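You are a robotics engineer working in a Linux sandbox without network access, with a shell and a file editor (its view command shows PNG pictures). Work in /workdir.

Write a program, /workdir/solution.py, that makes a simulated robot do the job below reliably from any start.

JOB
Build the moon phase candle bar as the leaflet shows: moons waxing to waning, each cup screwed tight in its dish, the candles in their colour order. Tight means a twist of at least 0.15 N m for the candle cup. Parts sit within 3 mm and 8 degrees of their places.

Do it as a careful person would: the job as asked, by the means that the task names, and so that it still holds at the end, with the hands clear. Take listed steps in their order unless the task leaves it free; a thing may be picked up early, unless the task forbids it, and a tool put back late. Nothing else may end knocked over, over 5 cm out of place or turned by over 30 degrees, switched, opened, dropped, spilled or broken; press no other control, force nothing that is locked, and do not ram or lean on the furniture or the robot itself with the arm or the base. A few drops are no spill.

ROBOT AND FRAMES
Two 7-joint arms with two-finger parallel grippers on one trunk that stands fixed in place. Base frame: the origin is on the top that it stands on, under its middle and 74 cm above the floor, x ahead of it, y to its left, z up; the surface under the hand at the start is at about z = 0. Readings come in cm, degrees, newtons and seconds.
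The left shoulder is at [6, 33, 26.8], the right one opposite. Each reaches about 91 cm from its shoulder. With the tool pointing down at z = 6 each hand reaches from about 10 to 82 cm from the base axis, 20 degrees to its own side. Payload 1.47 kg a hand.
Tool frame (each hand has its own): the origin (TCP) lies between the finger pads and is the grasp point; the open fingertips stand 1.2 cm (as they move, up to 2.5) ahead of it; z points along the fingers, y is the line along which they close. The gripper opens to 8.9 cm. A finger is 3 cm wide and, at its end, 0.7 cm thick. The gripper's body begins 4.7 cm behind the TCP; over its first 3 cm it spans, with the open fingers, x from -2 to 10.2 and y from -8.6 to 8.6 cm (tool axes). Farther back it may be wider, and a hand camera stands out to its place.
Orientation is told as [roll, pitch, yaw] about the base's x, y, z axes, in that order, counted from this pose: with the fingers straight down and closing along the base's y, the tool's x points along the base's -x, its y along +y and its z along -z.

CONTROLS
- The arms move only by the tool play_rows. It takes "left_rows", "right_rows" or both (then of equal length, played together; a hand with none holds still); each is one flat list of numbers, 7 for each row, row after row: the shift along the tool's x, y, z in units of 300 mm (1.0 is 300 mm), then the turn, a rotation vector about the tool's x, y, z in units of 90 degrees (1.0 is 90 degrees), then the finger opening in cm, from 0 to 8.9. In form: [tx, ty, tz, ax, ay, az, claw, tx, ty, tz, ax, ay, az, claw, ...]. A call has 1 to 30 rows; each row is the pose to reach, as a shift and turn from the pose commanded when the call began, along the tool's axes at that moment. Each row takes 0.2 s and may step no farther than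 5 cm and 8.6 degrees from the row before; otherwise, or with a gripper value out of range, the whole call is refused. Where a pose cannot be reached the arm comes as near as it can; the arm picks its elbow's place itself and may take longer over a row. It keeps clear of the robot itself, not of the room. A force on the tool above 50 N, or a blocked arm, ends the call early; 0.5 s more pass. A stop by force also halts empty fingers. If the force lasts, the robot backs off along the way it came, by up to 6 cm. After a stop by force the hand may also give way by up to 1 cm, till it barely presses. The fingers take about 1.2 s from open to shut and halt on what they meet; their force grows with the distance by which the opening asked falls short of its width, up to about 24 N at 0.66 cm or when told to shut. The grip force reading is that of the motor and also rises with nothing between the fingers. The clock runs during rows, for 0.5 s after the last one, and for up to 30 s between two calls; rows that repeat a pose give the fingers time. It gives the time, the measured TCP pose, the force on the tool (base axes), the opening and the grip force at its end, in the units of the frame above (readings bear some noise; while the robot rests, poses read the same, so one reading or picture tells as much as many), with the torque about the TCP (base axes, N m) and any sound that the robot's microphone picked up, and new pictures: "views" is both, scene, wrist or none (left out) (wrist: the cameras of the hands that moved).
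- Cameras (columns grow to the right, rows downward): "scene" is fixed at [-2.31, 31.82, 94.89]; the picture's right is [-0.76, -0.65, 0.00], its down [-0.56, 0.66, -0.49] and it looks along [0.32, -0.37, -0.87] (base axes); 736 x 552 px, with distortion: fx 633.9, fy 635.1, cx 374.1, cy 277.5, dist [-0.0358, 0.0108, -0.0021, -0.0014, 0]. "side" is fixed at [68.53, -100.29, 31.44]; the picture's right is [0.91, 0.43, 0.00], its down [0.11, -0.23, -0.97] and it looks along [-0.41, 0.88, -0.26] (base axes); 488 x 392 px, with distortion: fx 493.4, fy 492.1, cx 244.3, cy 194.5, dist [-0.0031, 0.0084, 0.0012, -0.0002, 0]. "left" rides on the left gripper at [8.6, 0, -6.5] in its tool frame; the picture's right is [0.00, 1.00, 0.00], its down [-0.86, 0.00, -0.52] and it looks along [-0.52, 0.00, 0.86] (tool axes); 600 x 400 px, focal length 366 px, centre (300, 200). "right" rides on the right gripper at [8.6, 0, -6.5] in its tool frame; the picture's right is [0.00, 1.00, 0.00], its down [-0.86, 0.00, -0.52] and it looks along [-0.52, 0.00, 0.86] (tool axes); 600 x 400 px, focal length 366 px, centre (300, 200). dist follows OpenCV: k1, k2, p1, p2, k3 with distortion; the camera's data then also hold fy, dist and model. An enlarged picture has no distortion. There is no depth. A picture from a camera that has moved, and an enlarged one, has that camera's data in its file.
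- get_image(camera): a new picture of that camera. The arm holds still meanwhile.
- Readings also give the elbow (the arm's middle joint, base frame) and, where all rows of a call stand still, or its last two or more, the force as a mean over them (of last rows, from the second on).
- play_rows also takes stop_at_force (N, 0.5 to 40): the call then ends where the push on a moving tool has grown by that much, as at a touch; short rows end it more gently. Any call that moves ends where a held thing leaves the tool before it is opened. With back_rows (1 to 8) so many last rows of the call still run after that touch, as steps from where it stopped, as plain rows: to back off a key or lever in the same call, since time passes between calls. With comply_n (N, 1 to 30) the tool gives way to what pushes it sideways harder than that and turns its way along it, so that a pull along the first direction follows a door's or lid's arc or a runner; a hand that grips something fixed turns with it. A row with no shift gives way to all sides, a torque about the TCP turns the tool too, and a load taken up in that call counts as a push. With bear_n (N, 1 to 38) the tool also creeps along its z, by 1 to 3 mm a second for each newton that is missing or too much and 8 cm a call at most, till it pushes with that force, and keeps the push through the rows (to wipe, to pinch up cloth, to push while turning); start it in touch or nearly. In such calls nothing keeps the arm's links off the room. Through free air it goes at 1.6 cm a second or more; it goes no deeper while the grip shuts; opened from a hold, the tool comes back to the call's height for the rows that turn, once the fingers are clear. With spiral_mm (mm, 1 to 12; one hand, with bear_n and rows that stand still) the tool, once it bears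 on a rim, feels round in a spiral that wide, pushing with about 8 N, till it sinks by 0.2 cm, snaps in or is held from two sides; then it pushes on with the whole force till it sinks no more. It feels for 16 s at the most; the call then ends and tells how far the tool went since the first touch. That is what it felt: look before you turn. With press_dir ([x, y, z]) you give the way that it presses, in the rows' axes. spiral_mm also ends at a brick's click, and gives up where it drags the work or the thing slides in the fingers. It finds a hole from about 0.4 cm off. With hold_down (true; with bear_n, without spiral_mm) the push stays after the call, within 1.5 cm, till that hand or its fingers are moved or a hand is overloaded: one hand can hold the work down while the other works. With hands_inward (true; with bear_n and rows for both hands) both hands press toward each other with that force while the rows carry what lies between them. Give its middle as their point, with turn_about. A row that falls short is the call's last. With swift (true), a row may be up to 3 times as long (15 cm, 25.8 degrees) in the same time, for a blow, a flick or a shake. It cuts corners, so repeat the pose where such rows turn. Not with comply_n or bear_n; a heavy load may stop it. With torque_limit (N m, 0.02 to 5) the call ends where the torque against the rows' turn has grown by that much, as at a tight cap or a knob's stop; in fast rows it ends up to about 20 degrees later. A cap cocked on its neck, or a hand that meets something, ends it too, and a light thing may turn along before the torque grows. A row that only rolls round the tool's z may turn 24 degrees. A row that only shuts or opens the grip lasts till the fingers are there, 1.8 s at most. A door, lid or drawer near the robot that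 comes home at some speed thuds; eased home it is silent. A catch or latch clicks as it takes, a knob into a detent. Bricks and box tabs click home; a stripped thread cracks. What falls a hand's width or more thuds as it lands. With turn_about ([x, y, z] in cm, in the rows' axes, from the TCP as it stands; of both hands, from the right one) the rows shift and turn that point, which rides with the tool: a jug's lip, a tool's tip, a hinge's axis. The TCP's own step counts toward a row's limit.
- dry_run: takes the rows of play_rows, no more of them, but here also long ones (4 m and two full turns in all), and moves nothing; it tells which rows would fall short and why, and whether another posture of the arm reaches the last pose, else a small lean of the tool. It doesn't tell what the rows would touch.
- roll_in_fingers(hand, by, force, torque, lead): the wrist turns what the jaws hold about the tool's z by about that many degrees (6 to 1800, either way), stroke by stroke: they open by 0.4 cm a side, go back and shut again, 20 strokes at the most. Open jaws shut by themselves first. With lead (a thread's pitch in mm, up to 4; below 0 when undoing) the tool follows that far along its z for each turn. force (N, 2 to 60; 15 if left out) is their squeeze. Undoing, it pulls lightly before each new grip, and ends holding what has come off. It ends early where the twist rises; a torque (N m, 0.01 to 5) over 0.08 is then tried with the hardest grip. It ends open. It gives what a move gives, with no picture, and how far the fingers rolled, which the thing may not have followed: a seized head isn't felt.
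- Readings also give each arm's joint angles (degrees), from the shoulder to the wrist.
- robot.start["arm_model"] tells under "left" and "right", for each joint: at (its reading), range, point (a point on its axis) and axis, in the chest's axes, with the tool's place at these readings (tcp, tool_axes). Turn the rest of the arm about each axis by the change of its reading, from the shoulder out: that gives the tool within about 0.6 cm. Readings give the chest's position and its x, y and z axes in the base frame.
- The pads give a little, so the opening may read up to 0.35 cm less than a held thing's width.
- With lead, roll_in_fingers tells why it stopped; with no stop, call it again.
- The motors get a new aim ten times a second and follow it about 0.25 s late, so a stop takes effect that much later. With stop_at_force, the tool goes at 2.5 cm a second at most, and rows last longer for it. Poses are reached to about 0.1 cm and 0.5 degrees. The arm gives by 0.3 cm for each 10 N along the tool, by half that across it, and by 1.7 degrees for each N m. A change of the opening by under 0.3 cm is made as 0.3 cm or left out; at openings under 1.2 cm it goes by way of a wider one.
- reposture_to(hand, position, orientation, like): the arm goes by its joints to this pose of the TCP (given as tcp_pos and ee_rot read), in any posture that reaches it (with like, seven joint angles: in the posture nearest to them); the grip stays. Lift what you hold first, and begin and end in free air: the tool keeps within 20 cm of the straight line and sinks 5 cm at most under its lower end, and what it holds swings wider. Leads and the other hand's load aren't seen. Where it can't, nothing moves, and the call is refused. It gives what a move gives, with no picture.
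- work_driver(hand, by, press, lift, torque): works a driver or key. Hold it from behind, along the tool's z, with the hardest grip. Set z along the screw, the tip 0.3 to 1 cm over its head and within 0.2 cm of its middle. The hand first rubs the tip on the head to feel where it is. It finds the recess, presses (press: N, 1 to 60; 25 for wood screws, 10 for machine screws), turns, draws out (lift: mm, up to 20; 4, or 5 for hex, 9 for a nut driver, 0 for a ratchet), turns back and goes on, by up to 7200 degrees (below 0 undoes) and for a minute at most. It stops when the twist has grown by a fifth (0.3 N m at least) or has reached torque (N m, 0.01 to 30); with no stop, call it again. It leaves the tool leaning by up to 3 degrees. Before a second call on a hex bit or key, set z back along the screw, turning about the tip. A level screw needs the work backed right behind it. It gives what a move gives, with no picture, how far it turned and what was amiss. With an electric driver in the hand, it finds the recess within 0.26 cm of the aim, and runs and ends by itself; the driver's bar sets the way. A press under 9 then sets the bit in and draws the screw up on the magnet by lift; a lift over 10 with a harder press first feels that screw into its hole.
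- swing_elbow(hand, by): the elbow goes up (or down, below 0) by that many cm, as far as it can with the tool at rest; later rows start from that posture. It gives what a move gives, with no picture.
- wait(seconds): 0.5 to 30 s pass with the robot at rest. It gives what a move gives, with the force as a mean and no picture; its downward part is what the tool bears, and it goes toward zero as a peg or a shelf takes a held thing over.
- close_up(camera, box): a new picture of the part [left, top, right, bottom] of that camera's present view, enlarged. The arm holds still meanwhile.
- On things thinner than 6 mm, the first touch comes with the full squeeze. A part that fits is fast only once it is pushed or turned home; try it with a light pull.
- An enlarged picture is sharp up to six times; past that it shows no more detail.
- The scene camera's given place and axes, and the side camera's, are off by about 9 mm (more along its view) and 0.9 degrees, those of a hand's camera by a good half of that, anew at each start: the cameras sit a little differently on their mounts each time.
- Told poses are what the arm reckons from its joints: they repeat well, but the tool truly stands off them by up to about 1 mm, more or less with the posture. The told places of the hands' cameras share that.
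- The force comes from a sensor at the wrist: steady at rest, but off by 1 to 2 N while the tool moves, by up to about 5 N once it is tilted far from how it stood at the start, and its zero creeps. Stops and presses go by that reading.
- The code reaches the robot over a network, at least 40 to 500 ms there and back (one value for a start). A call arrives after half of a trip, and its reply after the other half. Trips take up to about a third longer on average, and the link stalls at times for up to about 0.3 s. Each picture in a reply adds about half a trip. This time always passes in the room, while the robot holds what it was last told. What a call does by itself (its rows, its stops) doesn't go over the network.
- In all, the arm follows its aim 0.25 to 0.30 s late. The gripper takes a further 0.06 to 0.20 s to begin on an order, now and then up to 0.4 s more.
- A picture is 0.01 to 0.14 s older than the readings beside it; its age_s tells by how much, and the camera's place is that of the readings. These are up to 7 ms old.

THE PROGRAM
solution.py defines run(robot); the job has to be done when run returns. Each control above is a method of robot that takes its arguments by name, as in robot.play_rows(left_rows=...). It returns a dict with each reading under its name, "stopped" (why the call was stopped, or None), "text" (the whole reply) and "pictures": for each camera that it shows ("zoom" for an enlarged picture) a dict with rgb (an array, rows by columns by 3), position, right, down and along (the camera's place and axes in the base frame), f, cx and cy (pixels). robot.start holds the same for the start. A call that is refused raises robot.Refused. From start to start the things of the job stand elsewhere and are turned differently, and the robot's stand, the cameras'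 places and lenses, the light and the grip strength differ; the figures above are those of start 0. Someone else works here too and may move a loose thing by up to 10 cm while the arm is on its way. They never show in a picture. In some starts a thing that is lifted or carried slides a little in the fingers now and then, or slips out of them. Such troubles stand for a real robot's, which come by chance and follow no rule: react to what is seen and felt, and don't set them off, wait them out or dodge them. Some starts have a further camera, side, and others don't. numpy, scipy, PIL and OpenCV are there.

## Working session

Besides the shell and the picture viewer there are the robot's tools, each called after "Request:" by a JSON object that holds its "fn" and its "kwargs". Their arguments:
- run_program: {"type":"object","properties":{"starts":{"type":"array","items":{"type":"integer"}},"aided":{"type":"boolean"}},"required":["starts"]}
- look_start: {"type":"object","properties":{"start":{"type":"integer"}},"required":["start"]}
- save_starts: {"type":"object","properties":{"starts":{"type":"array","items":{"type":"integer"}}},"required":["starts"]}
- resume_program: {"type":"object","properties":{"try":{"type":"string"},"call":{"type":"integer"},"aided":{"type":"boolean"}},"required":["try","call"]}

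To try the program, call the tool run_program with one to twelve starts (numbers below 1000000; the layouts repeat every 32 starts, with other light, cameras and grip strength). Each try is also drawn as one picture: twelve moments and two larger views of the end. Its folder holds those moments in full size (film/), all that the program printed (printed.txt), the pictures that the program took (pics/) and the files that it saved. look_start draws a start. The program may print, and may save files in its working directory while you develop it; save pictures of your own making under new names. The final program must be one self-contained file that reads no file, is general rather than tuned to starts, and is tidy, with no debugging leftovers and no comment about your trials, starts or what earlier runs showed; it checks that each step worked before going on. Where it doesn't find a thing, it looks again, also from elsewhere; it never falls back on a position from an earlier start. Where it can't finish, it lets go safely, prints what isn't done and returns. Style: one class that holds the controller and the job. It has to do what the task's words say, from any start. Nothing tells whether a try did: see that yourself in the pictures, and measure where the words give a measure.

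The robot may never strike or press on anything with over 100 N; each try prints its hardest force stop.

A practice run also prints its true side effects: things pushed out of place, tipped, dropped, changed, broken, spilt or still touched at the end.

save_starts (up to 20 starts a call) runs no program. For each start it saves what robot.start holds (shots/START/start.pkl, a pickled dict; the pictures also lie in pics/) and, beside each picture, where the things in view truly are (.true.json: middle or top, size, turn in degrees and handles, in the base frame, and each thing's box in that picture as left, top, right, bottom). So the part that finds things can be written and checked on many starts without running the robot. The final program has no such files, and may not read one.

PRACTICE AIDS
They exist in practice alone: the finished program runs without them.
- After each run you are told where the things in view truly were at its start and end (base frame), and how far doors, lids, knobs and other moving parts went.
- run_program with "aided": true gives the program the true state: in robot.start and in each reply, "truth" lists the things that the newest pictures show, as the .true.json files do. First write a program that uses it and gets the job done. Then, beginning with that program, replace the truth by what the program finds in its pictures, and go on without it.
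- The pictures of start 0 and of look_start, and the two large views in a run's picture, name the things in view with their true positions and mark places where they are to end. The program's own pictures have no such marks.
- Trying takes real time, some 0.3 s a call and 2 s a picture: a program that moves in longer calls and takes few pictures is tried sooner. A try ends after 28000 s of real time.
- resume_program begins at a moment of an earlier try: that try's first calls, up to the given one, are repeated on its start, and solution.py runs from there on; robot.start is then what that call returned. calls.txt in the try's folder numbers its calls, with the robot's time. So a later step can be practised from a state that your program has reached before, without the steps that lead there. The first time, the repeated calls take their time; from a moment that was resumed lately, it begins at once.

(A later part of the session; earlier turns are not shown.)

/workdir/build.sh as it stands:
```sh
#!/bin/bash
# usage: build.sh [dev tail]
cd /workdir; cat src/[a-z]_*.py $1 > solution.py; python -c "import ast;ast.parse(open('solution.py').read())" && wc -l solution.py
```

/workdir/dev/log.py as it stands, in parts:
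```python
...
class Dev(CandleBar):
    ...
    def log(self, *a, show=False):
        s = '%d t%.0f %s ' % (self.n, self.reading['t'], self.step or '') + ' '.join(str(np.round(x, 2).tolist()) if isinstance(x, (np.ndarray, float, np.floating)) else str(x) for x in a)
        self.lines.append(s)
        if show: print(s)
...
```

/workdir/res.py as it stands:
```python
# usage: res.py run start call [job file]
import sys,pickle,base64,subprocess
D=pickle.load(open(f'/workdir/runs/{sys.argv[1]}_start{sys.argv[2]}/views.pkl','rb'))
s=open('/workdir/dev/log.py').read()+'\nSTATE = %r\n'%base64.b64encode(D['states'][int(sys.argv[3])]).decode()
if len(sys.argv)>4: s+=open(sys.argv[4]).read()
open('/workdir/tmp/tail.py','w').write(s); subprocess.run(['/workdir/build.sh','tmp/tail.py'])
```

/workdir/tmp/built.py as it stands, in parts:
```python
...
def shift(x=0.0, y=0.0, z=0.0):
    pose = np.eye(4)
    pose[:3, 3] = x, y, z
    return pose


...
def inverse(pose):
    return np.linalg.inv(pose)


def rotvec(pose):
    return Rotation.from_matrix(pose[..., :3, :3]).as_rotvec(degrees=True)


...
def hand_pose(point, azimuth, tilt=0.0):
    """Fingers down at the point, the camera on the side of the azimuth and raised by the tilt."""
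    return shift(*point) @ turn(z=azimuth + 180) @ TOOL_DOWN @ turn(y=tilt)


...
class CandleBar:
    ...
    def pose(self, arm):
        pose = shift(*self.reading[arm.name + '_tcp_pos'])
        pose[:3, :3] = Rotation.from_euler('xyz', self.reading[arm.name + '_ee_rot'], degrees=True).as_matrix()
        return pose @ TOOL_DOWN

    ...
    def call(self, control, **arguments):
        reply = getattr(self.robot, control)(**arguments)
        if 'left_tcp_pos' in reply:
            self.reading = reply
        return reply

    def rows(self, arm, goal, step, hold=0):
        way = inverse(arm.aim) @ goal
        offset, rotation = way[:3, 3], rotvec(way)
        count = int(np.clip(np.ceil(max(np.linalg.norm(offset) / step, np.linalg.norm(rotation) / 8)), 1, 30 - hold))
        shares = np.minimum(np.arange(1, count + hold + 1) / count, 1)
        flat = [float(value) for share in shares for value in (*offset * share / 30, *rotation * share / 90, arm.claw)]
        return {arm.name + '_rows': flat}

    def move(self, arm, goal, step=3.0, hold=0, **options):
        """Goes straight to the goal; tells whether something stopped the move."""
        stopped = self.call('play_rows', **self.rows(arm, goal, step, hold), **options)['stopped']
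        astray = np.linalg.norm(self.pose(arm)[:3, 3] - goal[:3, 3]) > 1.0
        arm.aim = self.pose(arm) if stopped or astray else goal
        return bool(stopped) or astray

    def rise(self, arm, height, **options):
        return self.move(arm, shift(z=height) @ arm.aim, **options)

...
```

```bash
cd /workdir; cut -c1-420 runs/012_start0/printed.txt | sed -n 5,12p; cut -c1-170 runs/013_start0/printed.txt | grep "^in" ; cat > dev/j1.py <<'E'
def job(c):
    a = c.arms[0]; base = hand_pose([29.565, 5.045, 6.48], -88)
    def rep(tag, t=''):
        p = c.pose(a); c.log(tag, p[:3, 3] - base[:3, 3], rotvec(inverse(base) @ p), 'F', np.array(c.reading['left_ft_force']), t, show=True)
    for mode, offs in (('push', ((-.1, 0), (.14, 0))), ('spiral', ((.15, 0), (-.12, -.12), (.25, .2))), ('wiggle', ((.15, 0), (-.12, -.12)))):
        for off in offs:
            seat = shift(*off) @ base
            c.move(a, shift(z=1.3) @ seat, 0.5); rep('above')
            if mode == 'push':
                c.move(a, shift(z=-0.3) @ seat, 0.15, stop_at_force=15); rep('%s %s' % (mode, off))
            elif mode == 'spiral':
                r = c.call('play_rows', **c.rows(a, a.aim, 1, 2), bear_n=8, spiral_mm=4); a.aim = c.pose(a); rep('%s %s' % (mode, off), r['text'][-260:].replace('\n', '|'))
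            else:
                pts = [(0, 0)] * 3 + [(r * np.cos(t), r * np.sin(t)) for r, t in zip(np.linspace(.05, .2, 16), np.arange(16) * np.pi / 3)] + [(0, 0)]
                r = c.call('play_rows', left_rows=[float(v) for x, y in pts for v in (x / 30, y / 30, 0, 0, 0, 0, 0)], bear_n=6); a.aim = c.pose(a); rep('%s %s' % (mode, off))
            c.rise(a, 8.2 - a.aim[2, 3], step=0.5)
E
python res.py 021 0 71 dev/j1.py
```

```text
     q [ 59.2  -17.14  -0.   149.72  -0.01  47.42  -0.79] [-0.6  -0.16  0.8   0.18  0.11 -0.12  0.09]
cup t 107.0 [23.59  3.44  6.74] err [-0.04  0.03  0.54] [-0.12 -0.19  0.1 ] F [0.2, -0.3, 0.3] T [0.01, -0.02, 0.02] w 2.36 23.7 stopped in row 1 (left hand): the force on the tool changed by as much 
spiral t 120.8 [22.94  4.22  6.66] err [-0.65  0.78 -0.08] [-0.4  -0.11 -2.2 ] F [1.1, -7.1, 4.7] T [-0.02, 0.07, 0.0] w 2.19 24.2  ['the left tool went since the first touch: [-0.65, 0.81, -0.06]']
turn t 122.4 [23.    4.37  6.65] err [ 0.06  0.15 -0.01] [-0.37  0.21  0.2 ] F [3.1, -4.7, 3.1] T [-0.14, 0.23, 0.02] w 2.19 24.1  
turn t 124.0 [23.01  4.45  6.64] err [ 0.01  0.08 -0.01] [ 0.23  0.13 -0.  ] F [1.6, -3.2, 4.4] T [-0.13, 0.15, 0.02] w 2.19 24.1  
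turn t 125.6 [23.03  4.42  6.64] err [ 0.02 -0.03  0.  ] [ 0.31 -0.25 -0.3 ] F [2.7, -5.3, 3.2] T [-0.1, 0.18, 0.04] w 2.19 24.1  
turn t 127.2 [23.03  4.36  6.63] err [ 0.   -0.06 -0.01] [-0.15  0.01  0.1 ] F [2.1, -4.7, 4.0] T [0.03, 0.0, 0.04] w 2.19 24.2  
roll t 154.4 [22.82  4.44  6.61] err [-0.21  0.08 -0.02] [ 0.39 -0.31 -0.1 ] F [0.3, 0.2, 0.1] T [-0.03, 0.04, -0.01] w 3.49 0.1  ['fingers rolled: 360.0', 'strokes: 3']
in t 250.5 [22.9   4.41 14.35] err [ 0.   -0.04  0.  ] [ 0.14 -0.04 -0.2 ] F [0.2, 0.2, 0.0] T [-0.04, 0.03, -0.01] w 1.28 23.6  
in t 251.8 [22.91  4.41 14.12] err [ 0.01 -0.04  0.02] [ 0.14 -0.04 -0.2 ] F [0.2, 0.1, 0.0] T [-0.02, 0.04, -0.01] w 1.28 24.0  
in t 253.2 [22.91  4.4  13.86] err [ 0.01 -0.05  0.01] [ 0.14 -0.04 -0.2 ] F [0.4, 0.2, 0.1] T [-0.03, 0.08, -0.01] w 1.28 23.6  
in t 254.6 [22.88  4.4  13.68] err [-0.02 -0.05  0.08] [ 0.14 -0.04 -0.2 ] F [0.3, 0.0, 0.0] T [0.01, 0.04, -0.01] w 1.28 24.2  
in t 256.0 [22.88  4.42 13.31] err [-0.02 -0.03 -0.04] [ 0.27 -0.07 -0.2 ] F [0.0, 0.6, -0.2] T [0.07, 0.07, -0.01] w 1.28 23.9  
in t 257.4 [22.9   4.44 13.1 ] err [ 0.   -0.01  0.  ] [ 0.19 -0.12 -0.2 ] F [0.2, 0.5, 0.1] T [0.0, 0.05, -0.02] w 1.28 23.3  
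in t 258.8 [22.89  4.45 12.85] err [-0.01  0.    0.  ] [ 0.14 -0.04 -0.2 ] F [0.1, 0.2, 0.2] T [0.02, 0.03, -0.02] w 1.28 23.8  
in t 260.1 [22.88  4.45 12.63] err [-0.02  0.    0.03] [ 0.14 -0.04 -0.2 ] F [0.2, 0.2, 0.0] T [-0.03, 0.05, -0.02] w 1.28 24.0  
in t 261.5 [22.88  4.46 12.37] err [-0.02  0.01  0.02] [ 0.14 -0.04 -0.2 ] F [0.3, 0.1, 0.1] T [-0.02, 0.05, -0.02] w 1.28 24.0  
in t 262.9 [22.9   4.42 12.28] err [ 0.   -0.03  0.18] [ 0.22  0.01 -0.2 ] F [-0.4, 1.4, 4.2] T [0.07, 0.1, -0.02] w 1.28 24.0  
in t 264.3 [22.92  4.38 12.28] err [ 0.02 -0.07  0.43] [ 0.31  0.06 -0.2 ] F [-1.4, 3.1, 9.2] T [0.15, 0.15, -0.02] w 1.28 23.7  
in t 265.7 [22.96  4.28 12.26] err [ 0.06 -0.17  0.66] [ 0.1  -0.17 -0.2 ] F [-1.7, 3.7, 14.5] T [0.19, 0.13, -0.03] w 1.28 23.6  
1278 solution.py
```

Request:
{"fn": "resume_program", "kwargs": {"try": "021_start0", "call": 71}}

```text
start 0: the program ran to its end; ended at 189 s after 21 calls; force stops 0; side effects: mb moon0 is still touched; picture: runs/023_start0/film.png
truly, at the start (base frame, cm): candle bar middle [26.5, -11.5, 1.7], turned -88.0 degrees; crescent moon middle [39.4, 4.6, 4.1], turned -85.0 degrees; half moon middle [38.5, -46.5, 4.1], turned 90.0 degrees; gibbous moon middle [38.5, 15.8, 4.1], turned -85.0 degrees; full moon middle [38.9, 10.7, 4.1], turned -85.0 degrees; gibbous moon middle [38.5, -40.6, 4.1], turned -90.0 degrees; half moon middle [39.8, 0.1, 4.1], turned 95.0 degrees; crescent moon middle [38.5, -33.6, 4.1], turned -90.0 degrees; drip dish middle [38.8, 28.7, 0.6], turned -113.0 degrees; drip dish middle [11.7, -20.6, 0.6], turned -16.0 degrees; drip dish middle [46.4, -43.7, 0.6], turned 52.0 degrees; drip dish middle [32.5, -60.0, 0.6], turned 168.0 degrees; chime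 candle middle [39.8, -18.8, 5.6], turned -92.0 degrees; chime candle middle [40.0, -13.6, 5.6], turned -92.0 degrees; chime candle middle [39.5, -24.0, 5.6], turned -92.0 degrees; chime candle middle [40.2, -8.4, 5.6], turned -92.0 degrees
truly, at the end (base frame, cm): candle bar middle [26.6, -11.4, 1.7], turned -88.0 degrees; crescent moon middle [29.6, 5.4, 5.9], turned -88.0 degrees; half moon middle [38.5, -46.5, 4.1], turned 90.0 degrees; gibbous moon middle [38.5, 15.8, 4.1], turned -85.0 degrees; full moon middle [38.9, 10.7, 4.1], turned -85.0 degrees; gibbous moon middle [38.5, -40.6, 4.1], turned -90.0 degrees; half moon middle [39.8, 0.1, 4.1], turned 95.0 degrees; crescent moon middle [38.5, -33.6, 4.1], turned -90.0 degrees; drip dish middle [38.8, 28.7, 0.6], turned -113.0 degrees; drip dish middle [11.7, -20.6, 0.6], turned -16.0 degrees; drip dish middle [46.4, -43.7, 0.6], turned 52.0 degrees; drip dish middle [32.5, -60.0, 0.6], turned 168.0 degrees; chime candle middle [39.8, -18.8, 5.6], turned -92.0 degrees; chime candle middle [40.0, -13.6, 5.6], turned -92.0 degrees; chime candle middle [39.5, -24.0, 5.6], turned -92.0 degrees; chime candle middle [40.2, -8.4, 5.6], turned -92.0 degrees
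72 t129  above [-0.05, 0.03, 1.34] [0.5, -0.0, -0.1] F [0.3, 0.0, 0.1] 
73 t132  push (-0.1, 0) [-0.04, -0.03, 0.0] [0.4, -0.1, 0.0] F [-1.3, 1.7, 7.7] 
75 t135  above [0.2, 0.05, 1.31] [0.5, -0.0, -0.1] F [0.2, -0.1, -0.2] 
76 t137  push (0.14, 0) [0.13, -0.01, 0.99] [0.2, -0.3, 0.0] F [-0.5, 0.5, 0.8] 
78 t139  above [0.2, 0.03, 1.27] [-0.2, 0.1, 0.0] F [0.1, 0.1, -0.2] 
79 t146  spiral (0.15, 0) [0.15, 0.04, 0.0] [-0.7, 0.3, -0.7] F [0.0, -0.4, 0.9] e first touch: [-0.05, 0.06, -1.02]|chest position: [-0.0, 0.02, 26.79]|chest axes: [[1.0, 0.0, 0.0], [0.0, 1.0, 0.0], [0.0, 0.0, 1.0]]|stopped in row 3 (left hand): it sank and bears again, or is held from two sides; the commanded pose is now the measured one
81 t148  above [-0.14, -0.14, 1.34] [-0.3, 0.0, -0.2] F [0.1, 0.0, -0.1] 
82 t159  spiral (-0.12, -0.12) [-0.09, -0.17, -0.06] [0.0, 0.2, -0.4] F [0.3, -0.4, 0.8] e first touch: [-0.04, 0.02, -1.06]|chest position: [-0.0, 0.02, 26.79]|chest axes: [[1.0, 0.0, 0.0], [0.0, 1.0, 0.0], [0.0, 0.0, 1.0]]|stopped in row 3 (left hand): it sank and bears again, or is held from two sides; the commanded pose is now the measured one
84 t162  above [0.2, 0.17, 1.26] [-0.0, 0.1, 0.1] F [0.2, -0.1, 0.1] 
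85 t173  spiral (0.25, 0.2) [-0.09, -0.25, -0.05] [-0.3, -0.5, -0.1] F [0.2, -0.3, 0.9]  first touch: [-0.39, -0.43, -1.05]|chest position: [-0.0, 0.02, 26.79]|chest axes: [[1.0, 0.0, 0.0], [0.0, 1.0, 0.0], [0.0, 0.0, 1.0]]|stopped in row 3 (left hand): it sank and bears again, or is held from two sides; the commanded pose is now the measured one
87 t176  above [0.12, -0.01, 1.31] [-0.0, -0.3, -0.1] F [0.4, 0.2, 0.2] 
88 t181  wiggle (0.15, 0) [0.02, 0.03, 0.86] [-0.3, -0.5, -0.0] F [-3.7, 1.2, 6.5] 
90 t183  above [-0.02, -0.16, 1.03] [0.4, 0.1, -0.1] F [0.2, 0.2, -0.1] 
91 t188  wiggle (-0.12, -0.12) [-0.05, -0.2, -0.07] [0.3, 0.3, -0.0] F [-1.4, -0.5, 4.6] 
done 0 calls 92 t 189.2 real 204 cpu 0
```

```bash
cd /workdir && wc -l src/*.py dev/*.py && cat src/a_head.py
```

```text
  188 src/a_head.py
  295 src/b_control.py
  245 src/c_vision.py
   89 src/d_stock.py
  115 src/e_survey.py
  247 src/f_job.py
   16 dev/j1.py
   81 dev/log.py
   25 dev/t1.py
   27 dev/t2.py
   23 dev/t3.py
   17 dev/t4.py
 1368 total
"""Builds the moon phase candle bar: seven moons, four dishes, four cups and four candles.

Lengths are in cm and angles in degrees. A pose is a 4 x 4 matrix in the robot's base frame.
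Everything is found with the two hand cameras, whose mounts are calibrated on the bar first.
"""
from itertools import product
from types import SimpleNamespace

import cv2
import numpy as np
from scipy.optimize import least_squares
from scipy.spatial.transform import Rotation

HANDS = ('left', 'right')
UP = np.array([0.0, 0.0, 1.0])
TOOL_DOWN = np.diag([-1.0, 1.0, -1.0, 1.0])


def shift(x=0.0, y=0.0, z=0.0):
    pose = np.eye(4)
    pose[:3, 3] = x, y, z
    return pose


def turn(x=0.0, y=0.0, z=0.0):
    pose = np.eye(4)
    pose[:3, :3] = Rotation.from_rotvec([x, y, z], degrees=True).as_matrix()
    return pose


def apply(pose, points):
    return np.asarray(points, float) @ pose[:3, :3].T + pose[:3, 3]


def inverse(pose):
    return np.linalg.inv(pose)


def rotvec(pose):
    return Rotation.from_matrix(pose[..., :3, :3]).as_rotvec(degrees=True)


def bearing(vector):
    return np.degrees(np.arctan2(vector[..., 1], vector[..., 0]))


def wrap(angle):
    return (angle + 180) % 360 - 180


def yawed(pose, angle):
    """The pose turned about the upright through its origin."""
    return shift(*pose[:3, 3]) @ turn(z=angle) @ shift(*-pose[:3, 3]) @ pose


def hand_pose(point, azimuth, tilt=0.0):
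    """Fingers down at the point, the camera on the side of the azimuth and raised by the tilt."""
    return shift(*point) @ turn(z=azimuth + 180) @ TOOL_DOWN @ turn(y=tilt)


def fingertip(opening):
    """How far the fingertips stand ahead of the TCP."""
    return np.sqrt(30.25 - (opening / 2 - 0.9) ** 2) - 3.0


def pinch(point, azimuth, tilt, width, floor):
    """The tool pose that has the point between the pads and the fingers' lowest corner at the floor's height."""
    side, lean, height = (1 if tilt >= 0 else -1), np.radians(abs(tilt) + 1e-6), point[2] - floor
    behind = (min(height / np.tan(lean), 3 / np.cos(lean) - height * np.tan(lean)) - height * np.tan(lean)) / 2
    corner = apply(shift(*point) @ turn(z=azimuth), [-side * behind, 0, -height])
    return hand_pose(corner, azimuth, tilt) @ shift(1.5 * side, 0, -fingertip(width))


CAMERA_MOUNT = shift(8.62, 0, -6.46) @ turn(z=90) @ turn(x=-31.12)


def lattice(x, y, z, pitch):
    """Points that fill the box with these ranges."""
    axes = [np.linspace(a, b, int(np.ceil(abs(b - a) / pitch)) + 1) for a, b in (x, y, z)]
    return np.stack(np.meshgrid(*axes), -1).reshape(-1, 3)


def finger_boxes(opening):
    """The two fingers as boxes in the tool frame."""
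    tip, inner = fingertip(opening), opening / 2
    return [((-1.5, 1.5), (side * inner, side * (inner + thick)), (tip - back, tip - front))
            for side in (1, -1) for thick, front, back in ((0.7, 0, 1.0), (1.35, 1.0, 4.1), (1.9, 4.1, 5.1))]


def hand_spheres(opening):
    """Rows of x, y, z and radius that cover the hand and its camera, in the tool frame."""
    tip = fingertip(opening)
    parts = [(lattice(*box, 1.4 if i % 3 == 1 else 1.0), 0.2 if i % 3 else 0.1) for i, box in enumerate(finger_boxes(opening))]
    for x, side in product((-0.5, 0.5), (1, -1)):
        knuckle = [x, side * (5.3 + 0.37 * opening), tip - 6.6 - 0.18 * opening]
        parts += [(np.linspace([x, side * (opening / 2 + 1.8), tip - 5.3], knuckle, 6), 0.25),
                  (np.linspace(knuckle, [x, side * 5, -6.5 - 0.3 * opening], 4), 0.3)]
    parts += [(lattice((-x, x), (-y, y), (z, z), 2.1), 1.0) for x, y, z in
              ((1.6, 4.2, -5.6), (1.9, 4.2, -7.6), (2.1, 4.0, -9.8), (2.4, 3.8, -12), (2.7, 3.5, -14.5))]
    parts += [(lattice((-4.4, -4.4), (-0.9, 0.9), (-11.4, -9.5), 2), 1.4),
              (np.linspace([4.5, 0, -12.3], [7.5, 0, -10], 3), 0.9), ([[9.35, 0, -8.55]], 2.2)]
    return np.vstack([np.c_[points, np.full(len(points), radius)] for points, radius in parts])


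class Setback(Exception):
    """A step did not work out; it may be tried again."""


CELL = 0.25
MAP_ORIGIN = np.array([-20.0, -100.0])
MAP_SHAPE = (440, 800)


def circle(radius, z=0.0, count=24):
    angles = np.linspace(0, 2 * np.pi, count, endpoint=False)
    return np.c_[radius * np.cos(angles), radius * np.sin(angles), np.full(count, z)]


def ramp(values, zero, one):
    return np.clip((values - zero) / (one - zero), 0, 1)


def block(length, width, low, high):
    return lattice((-length / 2, length / 2), (-width / 2, width / 2), (low, high), 1000)


def cylinder(radius, low, high):
    return np.vstack([circle(radius, low), circle(radius, high)])


def moon_shape(terminator):
    """A foot and a disc, in slices. The origin is under the foot; the round side faces +x."""
    angles = np.radians(np.linspace(-90, 90, 13))
    rims = [[[x, y, 2.8 + 2.5 * np.sin(angle)] for x in 2.5 * np.cos(angle) * np.array([1, terminator])
             for y in (-0.4, 0.4)] for angle in angles]
    return [block(2.8, 1.0, 0, 0.65)] + [np.array(a + b) for a, b in zip(rims, rims[1:])]


BAR_TOP = 2.2
RACK_TOP = 2.0
SLOTS = [shift(5.8 * (i - 3), 3.4, BAR_TOP) for i in range(7)]
STUDS = [shift(10 * (i - 1.5), -2.6, BAR_TOP) for i in range(4)]
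MOONS = {'crescent': moon_shape(0.4), 'half': moon_shape(0.0), 'gibbous': moon_shape(-0.48), 'full': moon_shape(-1.0)}
DISH_RIM = circle(2.6, 1.1, 48)
CANDLE_TIP = np.vstack([circle(0.65, 9.2), circle(0.2, 10)])
SHAPES = {'dish': [DISH_RIM], 'cup': [cylinder(1.2, -1.55, 1.55)], 'candle': [np.vstack([circle(0.65, 1.6), CANDLE_TIP])], **MOONS}
HIDDEN = {'moon': [block(1.6, 0.7, -1.1, 0)], 'dish': [cylinder(2.6, 0, 1.1)], 'cup': [],
          'candle': [cylinder(0.65, 0, 1.6), cylinder(0.1, 10, 11)]}
COLOURS = ('green', 'yellow', 'red', 'blue')
PHASES = ('crescent', 'half', 'gibbous', 'full', 'gibbous', 'half', 'crescent')
SLOT_HOLE = block(1.92, 0.87, -0.08, -0.08)
STUD = cylinder(0.27, 0.05, 1.12)
MAST_FOOT = [cylinder(4.7, 0, 4.5), block(7, 7, 4.5, 7.5), lattice((-10, 7.3), (-2.7, 2.7), (8.5, 10.6), 1000),
             cylinder(3.6, 8.5, 13) - [7.5, 0, 0]]
MAST = [np.vstack([circle(1.7, z) - [0.2 * z - 1.7, 0, 0] for z in (low, low + 8)]) for low in range(10, 58, 8)]


def make_part(kind, sort, pose):
    """A moon's sort is its phase and a candle's its colour. The shape is what shows of the body; a cup's z points to its socket."""
    shape = SHAPES[sort if kind == 'moon' else kind]
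    return SimpleNamespace(kind=kind, sort=sort, pose=pose, shape=shape, body=shape + HIDDEN[kind],
                           colour={'dish': 'grey', 'candle': sort}.get(kind, 'gold'), score=0.0, known=False)


def moved(part, pose):
    return make_part(part.kind, part.sort, pose)


def middle(part):
    points = apply(part.pose, np.vstack(part.shape))
    return (points.min(0) + points.max(0)) / 2


def standing(part):
    return part.pose[2, 2] > 0.7


PLACES = {('moon', i): make_part('moon', PHASES[i], SLOTS[i] @ turn(z=180 * (i > 3))) for i in range(7)}
PLACES.update({('dish', i): make_part('dish', None, STUDS[i]) for i in range(4)})
PLACES.update({('cup', i): make_part('cup', None, STUDS[i] @ shift(z=1.84)) for i in range(4)})
PLACES.update({('candle', i): make_part('candle', COLOURS[i], STUDS[i] @ shift(z=1.68)) for i in range(4)})
DEPTHS = {'moon': 1.1, 'dish': 1.2, 'cup': 0.6, 'candle': 1.7}
WIDTHS = {'moon': 0.8, 'dish': 5.2, 'cup': 2.4, 'candle': 1.3}
HOLDS = {'moon': [(3.6, 1.8), (4.4, 3.7)], 'dish': [(0.7, 0.25)], 'cup': [(0.75, -0.1)], 'candle': [(8.0, 5.9)]}
THREAD = 0.3
HOVER = 7.0
SPARE = 1.1
LEVELS = np.array([1.2, 2.2, 2.5, 3.5, 4.6, 5.7, 7.6, 10.6, 11.7, 15, 21, 30, 90])
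```

```bash
cd /workdir && cat src/b_control.py
```

```text
class CandleBar:
    """The controller and the job."""

    def __init__(self, robot):
        self.robot = robot
        self.reading = robot.start
        self.arms = [self.describe_arm(name) for name in HANDS]
        column = [cylinder(6.5, 0, 1.5)] + [cylinder(5, z, z + 6) for z in range(1, 30, 6)]
        self.uprights = MAST_FOOT + MAST + [apply(shift(*arm.shoulder[:2]), piece) for arm in self.arms for piece in column]
        self.bar = self.leaflet = None
        self.parts = []
        self.done = set()
        self.clutter = np.zeros(MAP_SHAPE, np.float32)
        self.levels = []
        self.map_obstacles()

    # ------------------------------------------------------------------ kinematics

    def describe_arm(self, name):
        model = self.reading['arm_model'][name]
        chest, tool = shift(*self.reading['chest position']), shift(*model['tcp'])
        chest[:3, :3] = np.transpose(self.reading['chest axes'])
        tool[:3, :3] = np.transpose(model['tool_axes'])
        axes = np.array(model['axis']) @ chest[:3, :3].T
        arm = SimpleNamespace(name=name, axes=axes / np.linalg.norm(axes, axis=1, keepdims=True),
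                              points=apply(chest, model['point']), at=np.array(model['at']),
                              limits=np.array(model['range']), tool=chest @ tool, mount=CAMERA_MOUNT,
                              claw=8.9, load=None, parked=False, sweeps=0)
        arm.shoulder = arm.points[0]
        arm.side = np.sign(arm.shoulder[1])
        arm.aim = self.pose(arm)
        return arm

    def pose(self, arm):
        pose = shift(*self.reading[arm.name + '_tcp_pos'])
        pose[:3, :3] = Rotation.from_euler('xyz', self.reading[arm.name + '_ee_rot'], degrees=True).as_matrix()
        return pose @ TOOL_DOWN

    def joints(self, arm):
        return np.array(self.reading[arm.name + '_joint angles'], float)

    def width(self, arm):
        return self.reading[arm.name + '_grip_width']

    def forward(self, arm, joints):
        """Tool poses, joint axes and joint points for rows of joint angles."""
        carried = np.tile(np.eye(4), (len(joints), 1, 1))
        axes, points = [], []
        for axis, point, angle in zip(arm.axes, arm.points, np.radians(joints - arm.at).T):
            axes.append(carried[:, :3, :3] @ axis)
            points.append(carried[:, :3, :3] @ point + carried[:, :3, 3])
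            carried[:, :3, :3] = carried[:, :3, :3] @ Rotation.from_rotvec(angle[:, None] * axis).as_matrix()
            carried[:, :3, 3] = points[-1] - carried[:, :3, :3] @ point
        return carried @ arm.tool, np.stack(axes, 1), np.stack(points, 1)

    def solve(self, arm, goals, seeds):
        """Joint angles near the seeds that reach the goal poses, and by how much they miss them."""
        joints = seeds.copy()
        for step in range(32):
            tools, axes, points = self.forward(arm, joints)
            error = np.c_[goals[:, :3, 3] - tools[:, :3, 3], 25 * np.radians(rotvec(goals @ inverse(tools)))]
            jacobian = np.concatenate([np.cross(axes, tools[:, None, :3, 3] - points), 25 * axes], 2)
            excess = joints - np.clip(joints, arm.limits[:, 0] + 8, arm.limits[:, 1] - 8)
            stiff, pull = 300 * (excess != 0), np.array([0, 0, 1, 0, 0.3, 0, 0]) * (step < 24)
            matrix = jacobian @ jacobian.transpose(0, 2, 1) + np.eye(7) * (1 + pull + stiff)[:, None]
            push = jacobian @ error[..., None] + np.radians(pull * (seeds - joints) - stiff * excess)[..., None]
            change = np.degrees(np.linalg.solve(matrix, push)[..., 0])
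            joints += change * 15 / np.maximum(15, abs(change).max(1, keepdims=True))
        return joints, np.linalg.norm(error, axis=1)

    def seeds(self, arm, goals, flip):
        """Elbow-up postures; a flipped wrist (1 or -1) reaches close to the arm's own column."""
        sense = np.sign(arm.axes[0, 2])
        heading = bearing(goals[:, :3, 3] - arm.shoulder)
        camera = bearing(goals[:, :3, 1]) + 90
        seeds = np.tile([0.0, -12, 0, 150, 165 * flip, -32 if flip else 40, 0], (len(goals), 1))
        seeds[:, 0] = sense * heading
        seeds[:, 6] = wrap(sense * (heading - camera) - seeds[:, 4])
        return seeds

    # ------------------------------------------------------------------ obstacles

    @staticmethod
    def cells(points):
        """Row and column of the map cells under these points."""
        index = np.rint((np.asarray(points)[..., :2] - MAP_ORIGIN) / CELL).astype(int)
        return np.clip(index[..., 0], 0, MAP_SHAPE[0] - 1), np.clip(index[..., 1], 0, MAP_SHAPE[1] - 1)

    def paint(self, chart, points, value):
        """Fills the hull of the points in a map."""
        corners = np.stack(self.cells(points)[::-1], -1).astype(np.int32)
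        cv2.fillConvexPoly(chart, cv2.convexHull(corners), float(value))

    def placed(self):
        return [self.target(key) for key in self.done]

    def map_obstacles(self, without=None):
        """Keeps, for each level, the distance to the nearest thing at least that high."""
        solids = [apply(shift(*arm.shoulder[:2]), circle(6.5, 2.2)) for arm in self.arms]
        solids += MAST_FOOT + [lattice((-20, 1.5), (-2, 2), (90, 90), 30)]
        if self.bar is not None:
            solids += [apply(self.bar, block(42, 12, 0, BAR_TOP))] + [apply(self.bar @ stud, STUD) for stud in STUDS]
            solids += [apply(self.leaflet, lattice((0.55 * low - 0.5, 21), (-21.5, 21.5), (high, high), 50))
                       for low, high in zip(np.r_[0, LEVELS], LEVELS[:-1])]
            solids += [apply(part.pose, np.vstack(part.body)) for part in self.parts + self.placed() if part is not without]
        heights = np.zeros(MAP_SHAPE, np.float32)
        for points in sorted(solids, key=lambda points: points[:, 2].max()):
            self.paint(heights, points, points[:, 2].max())
        heights = np.searchsorted(LEVELS + 0.06, np.maximum(heights, self.clutter)) + (heights + self.clutter > 0)
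        self.levels = [(LEVELS[level - 1], CELL * cv2.distanceTransform(np.uint8(heights < level), cv2.DIST_L2, 5))
                       for level in np.unique(heights[heights > 0])]

    def room(self, spheres):
        """The gaps between spheres and the things on the table; the fingertips' small spheres may skim over them."""
        row, column = self.cells(spheres)
        z, radius = spheres[..., 2], spheres[..., 3]
        trust = np.where(radius < 0.3, 25, 1)
        gaps = trust * z
        for height, distance in self.levels:
            gaps = np.minimum(gaps, np.hypot(distance[row, column], trust * np.maximum(z - height, 0)))
        return gaps - radius

    def link_spheres(self, arm, joints):
        """Spheres over the upper arm, and over the forearm and the wrist."""
        tools, axes, points = self.forward(arm, joints)
        shoulder, elbow, wrist, flange = points[:, 0], points[:, 3], points[:, 5], points[:, 6]

        def chain(start, end, count, radius):
            centres = np.linspace(start, end, count, axis=1)
            return np.concatenate([centres, np.full((*centres.shape[:2], 1), radius)], 2)

        upper = [chain(shoulder, shoulder - 6 * arm.side * axes[:, 1], 2, 5.5), chain(shoulder, elbow, 6, 5.5)]
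        lower = [chain(elbow, wrist, 7, 5.5), chain(flange + 10 * (flange - tools[:, :3, 3]) / 15.3, flange, 4, 4.7)]
        return np.concatenate(upper, 1), np.concatenate(lower, 1)

    @staticmethod
    def carried_spheres(tools, spheres):
        centres = spheres[:, :3] @ tools[:, :3, :3].transpose(0, 2, 1) + tools[:, None, :3, 3]
        return np.concatenate([centres, np.broadcast_to(spheres[:, 3:], (*centres.shape[:2], 1))], 2)

    def clearance(self, arm, joints, spheres, other_too=False):
        """For each posture, the least gap of the arm and the tool's spheres to the table's things and the robot."""
        def gaps(ours, theirs):
            distance = np.linalg.norm(ours[:, :, None, :3] - theirs[:, None, :, :3], axis=3)
            return (distance - ours[:, :, None, 3] - theirs[:, None, :, 3]).min((1, 2))

        hand = self.carried_spheres(self.forward(arm, joints)[0], spheres)
        upper, lower = self.link_spheres(arm, joints)
        other = self.other(arm)
        fixed = [[*each.shoulder[:2], z, 5.0] for each in self.arms for z in range(3, 24, 4)]
        fixed += [[*other.shoulder + [0, 0, z], 13.0] for z in (0, 10)]
        if other_too:
            posture = self.joints(other)[None]
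            fixed += list(np.concatenate(self.link_spheres(other, posture), 1)[0])
            fixed += [[*point, 7.0] for point in apply(self.pose(other), [[0, 0, -3], [6, 0, -8], [0, 0, -10]])]
        moving = np.concatenate([hand, lower], 1)
        return np.min([self.room(np.concatenate([hand, lower, upper[:, 4:]], 1)).min(1),
                       gaps(moving, np.array(fixed)[None]), gaps(hand, upper),
                       gaps(lower[:, -4:], upper[:, :5])], 0)

    def other(self, arm):
        return self.arms[arm is self.arms[0]]

    def plan(self, arm, routes, opening, margin=0.1):
        """The cost and the first posture of each route, a list of poses whose last is the tightest."""
        routes, spheres = np.array(routes), hand_spheres(opening)
        costs, postures = np.full(len(routes), np.inf), np.zeros((len(routes), 7))
        gaps = np.min([self.room(self.carried_spheres(poses, spheres)).min(1) for poses in routes.swapaxes(0, 1)], 0)
        reach = np.linalg.norm(routes[:, -1, :2, 3] - arm.shoulder[:2], axis=1)
        for flip in (0, 1, -1):
            open_ = np.flatnonzero((gaps > margin) & (reach < (27 if flip else 88)))
            if not len(open_):
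                continue
            joints, cost = self.seeds(arm, routes[open_, -1], flip), np.zeros(len(open_))
            for poses in routes[open_].swapaxes(0, 1)[::-1]:
                before = joints
                joints, miss = self.solve(arm, poses, joints)
                gap = self.clearance(arm, joints, spheres)
                strain = (((joints[:, 2] / 70) ** 2 + (joints[:, 6] / 160) ** 6 + np.maximum(0, 3 - joints[:, 3] / 20))
                          + 1.5 * abs(flip) + 3 * np.maximum(0, 1 - (gap - margin) / 2.5) ** 2)
                jump = cost.any() and abs(joints - before)[:, 3:6].max(1) > 70
                cost = np.maximum(cost, np.where((miss < 0.08) & (gap > margin) & ~np.asarray(jump), strain + 1e-6, np.inf))
            better = cost < costs[open_]
            costs[open_[better]], postures[open_[better]] = cost[better], joints[better]
        return costs, postures

    # ------------------------------------------------------------------ motion

    def call(self, control, **arguments):
        reply = getattr(self.robot, control)(**arguments)
        if 'left_tcp_pos' in reply:
            self.reading = reply
        return reply

    def rows(self, arm, goal, step, hold=0):
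        way = inverse(arm.aim) @ goal
        offset, rotation = way[:3, 3], rotvec(way)
        count = int(np.clip(np.ceil(max(np.linalg.norm(offset) / step, np.linalg.norm(rotation) / 8)), 1, 30 - hold))
        shares = np.minimum(np.arange(1, count + hold + 1) / count, 1)
        flat = [float(value) for share in shares for value in (*offset * share / 30, *rotation * share / 90, arm.claw)]
        return {arm.name + '_rows': flat}

    def move(self, arm, goal, step=3.0, hold=0, **options):
        """Goes straight to the goal; tells whether something stopped the move."""
        stopped = self.call('play_rows', **self.rows(arm, goal, step, hold), **options)['stopped']
        astray = np.linalg.norm(self.pose(arm)[:3, 3] - goal[:3, 3]) > 1.0
        arm.aim = self.pose(arm) if stopped or astray else goal
        return bool(stopped) or astray

    def rise(self, arm, height, **options):
        return self.move(arm, shift(z=height) @ arm.aim, **options)

    def grip(self, arm, opening):
        arm.claw = opening
        self.move(arm, arm.aim)
        return self.width(arm)

    def reposture(self, arm, goal, joints):
        angles = Rotation.from_matrix((goal @ TOOL_DOWN)[:3, :3]).as_euler('xyz', degrees=True)
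        try:
            reply = self.call('reposture_to', hand=arm.name, position=goal[:3, 3].tolist(),
                              orientation=angles.tolist(), like=joints.tolist())
        except self.robot.Refused:
            return False
        arm.aim = goal
        if reply['stopped'] or np.linalg.norm(self.pose(arm)[:3, 3] - goal[:3, 3]) > 1.0:
            arm.aim = self.pose(arm)
            raise Setback('the arm was stopped on its way')
        return True

    def find_way(self, arm, joints):
        """Postures to pass through, the given one last, so that the arm and its load stay clear."""
        spheres = hand_spheres(self.width(arm))
        if arm.load:
            spheres = np.vstack([spheres, np.pad(apply(arm.load.pose, np.vstack(arm.load.body)), [(0, 0), (0, 1)])])
        spheres[:, 3] = np.maximum(spheres[:, 3], 0.3)
        ends = np.array([self.joints(arm), joints])
        tools = self.forward(arm, ends)[0]
        ways = [[]]
        for height in (20, 32):
            raised = tools.copy()
            raised[:, 2, 3] = np.maximum(raised[:, 2, 3] + 5, height)
            first, last = self.solve(arm, raised, ends)[0]
            ways += [[first], [last], [first, last]]
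        tucked = [np.array([q[0] + q[2], -25, 0, 115, 0, 90, wrap(q[4] + q[6])]) for q in ends]
        ways += [[first, tucked[0], last], [first, tucked[1], last], [first, *tucked, last]]
        end_gaps = self.clearance(arm, ends, spheres, True)
        best, best_gap = None, min(0.0, end_gaps.min() - 0.5)
        for way in ways:
            stops = [ends[0], *way, joints]
            path = np.vstack([np.linspace(a, b, int(abs(b - a).max() / 3) + 2) for a, b in zip(stops, stops[1:])])
            gaps = self.clearance(arm, path, spheres, True)
            away = np.linalg.norm(self.forward(arm, path)[0][:, None, :3, 3] - tools[:, :3, 3], axis=2)
            if (gaps >= np.minimum(2.5, (end_gaps - 0.3 + 0.1 * away).min(1))).all():
                return stops[1:]
            if gaps.min() > best_gap:
                best, best_gap = stops[1:], gaps.min()
        if best is None:
            raise Setback('there is no free way')
        return best

    def travel(self, arm, goal, joints):
        """Takes the arm through free air to the goal, in the posture given."""
        if not self.other(arm).parked and arm.parked:
            self.park(self.other(arm))
        arm.parked = False
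        stops = self.find_way(arm, joints)
        for stop in stops:
            pose = goal if stop is stops[-1] else self.forward(arm, stop[None])[0][0]
            if self.reposture(arm, pose, stop):
                continue
            between = np.linspace(self.joints(arm), stop, 5)[1:]
            for part, posture in zip([*self.forward(arm, between[:-1])[0], pose], between):
                if not self.reposture(arm, part, posture):
                    raise Setback('the arm cannot get there')

    def go(self, arm, goals, penalties=0.0):
        """Travels to the handiest of these poses."""
        costs, postures = self.plan(arm, [[goal] for goal in goals], self.width(arm), margin=1.0)
        best = np.argmin(costs + penalties)
        if costs[best] == np.inf:
            raise Setback('a pose is out of reach')
        self.travel(arm, goals[best], postures[best])

    def around(self, arm, heading, reach, height, tilt=0.0):
        """A pose at that reach from the arm's column; the heading counts outward from straight ahead."""
        azimuth = arm.side * heading
        return hand_pose(apply(shift(*arm.shoulder[:2]) @ turn(z=azimuth), [reach, 0, height]), azimuth, tilt)

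    def park(self, arm):
        arm.parked = False
        self.go(arm, [self.around(arm, 70, 36, 36)])
        arm.parked = True
```

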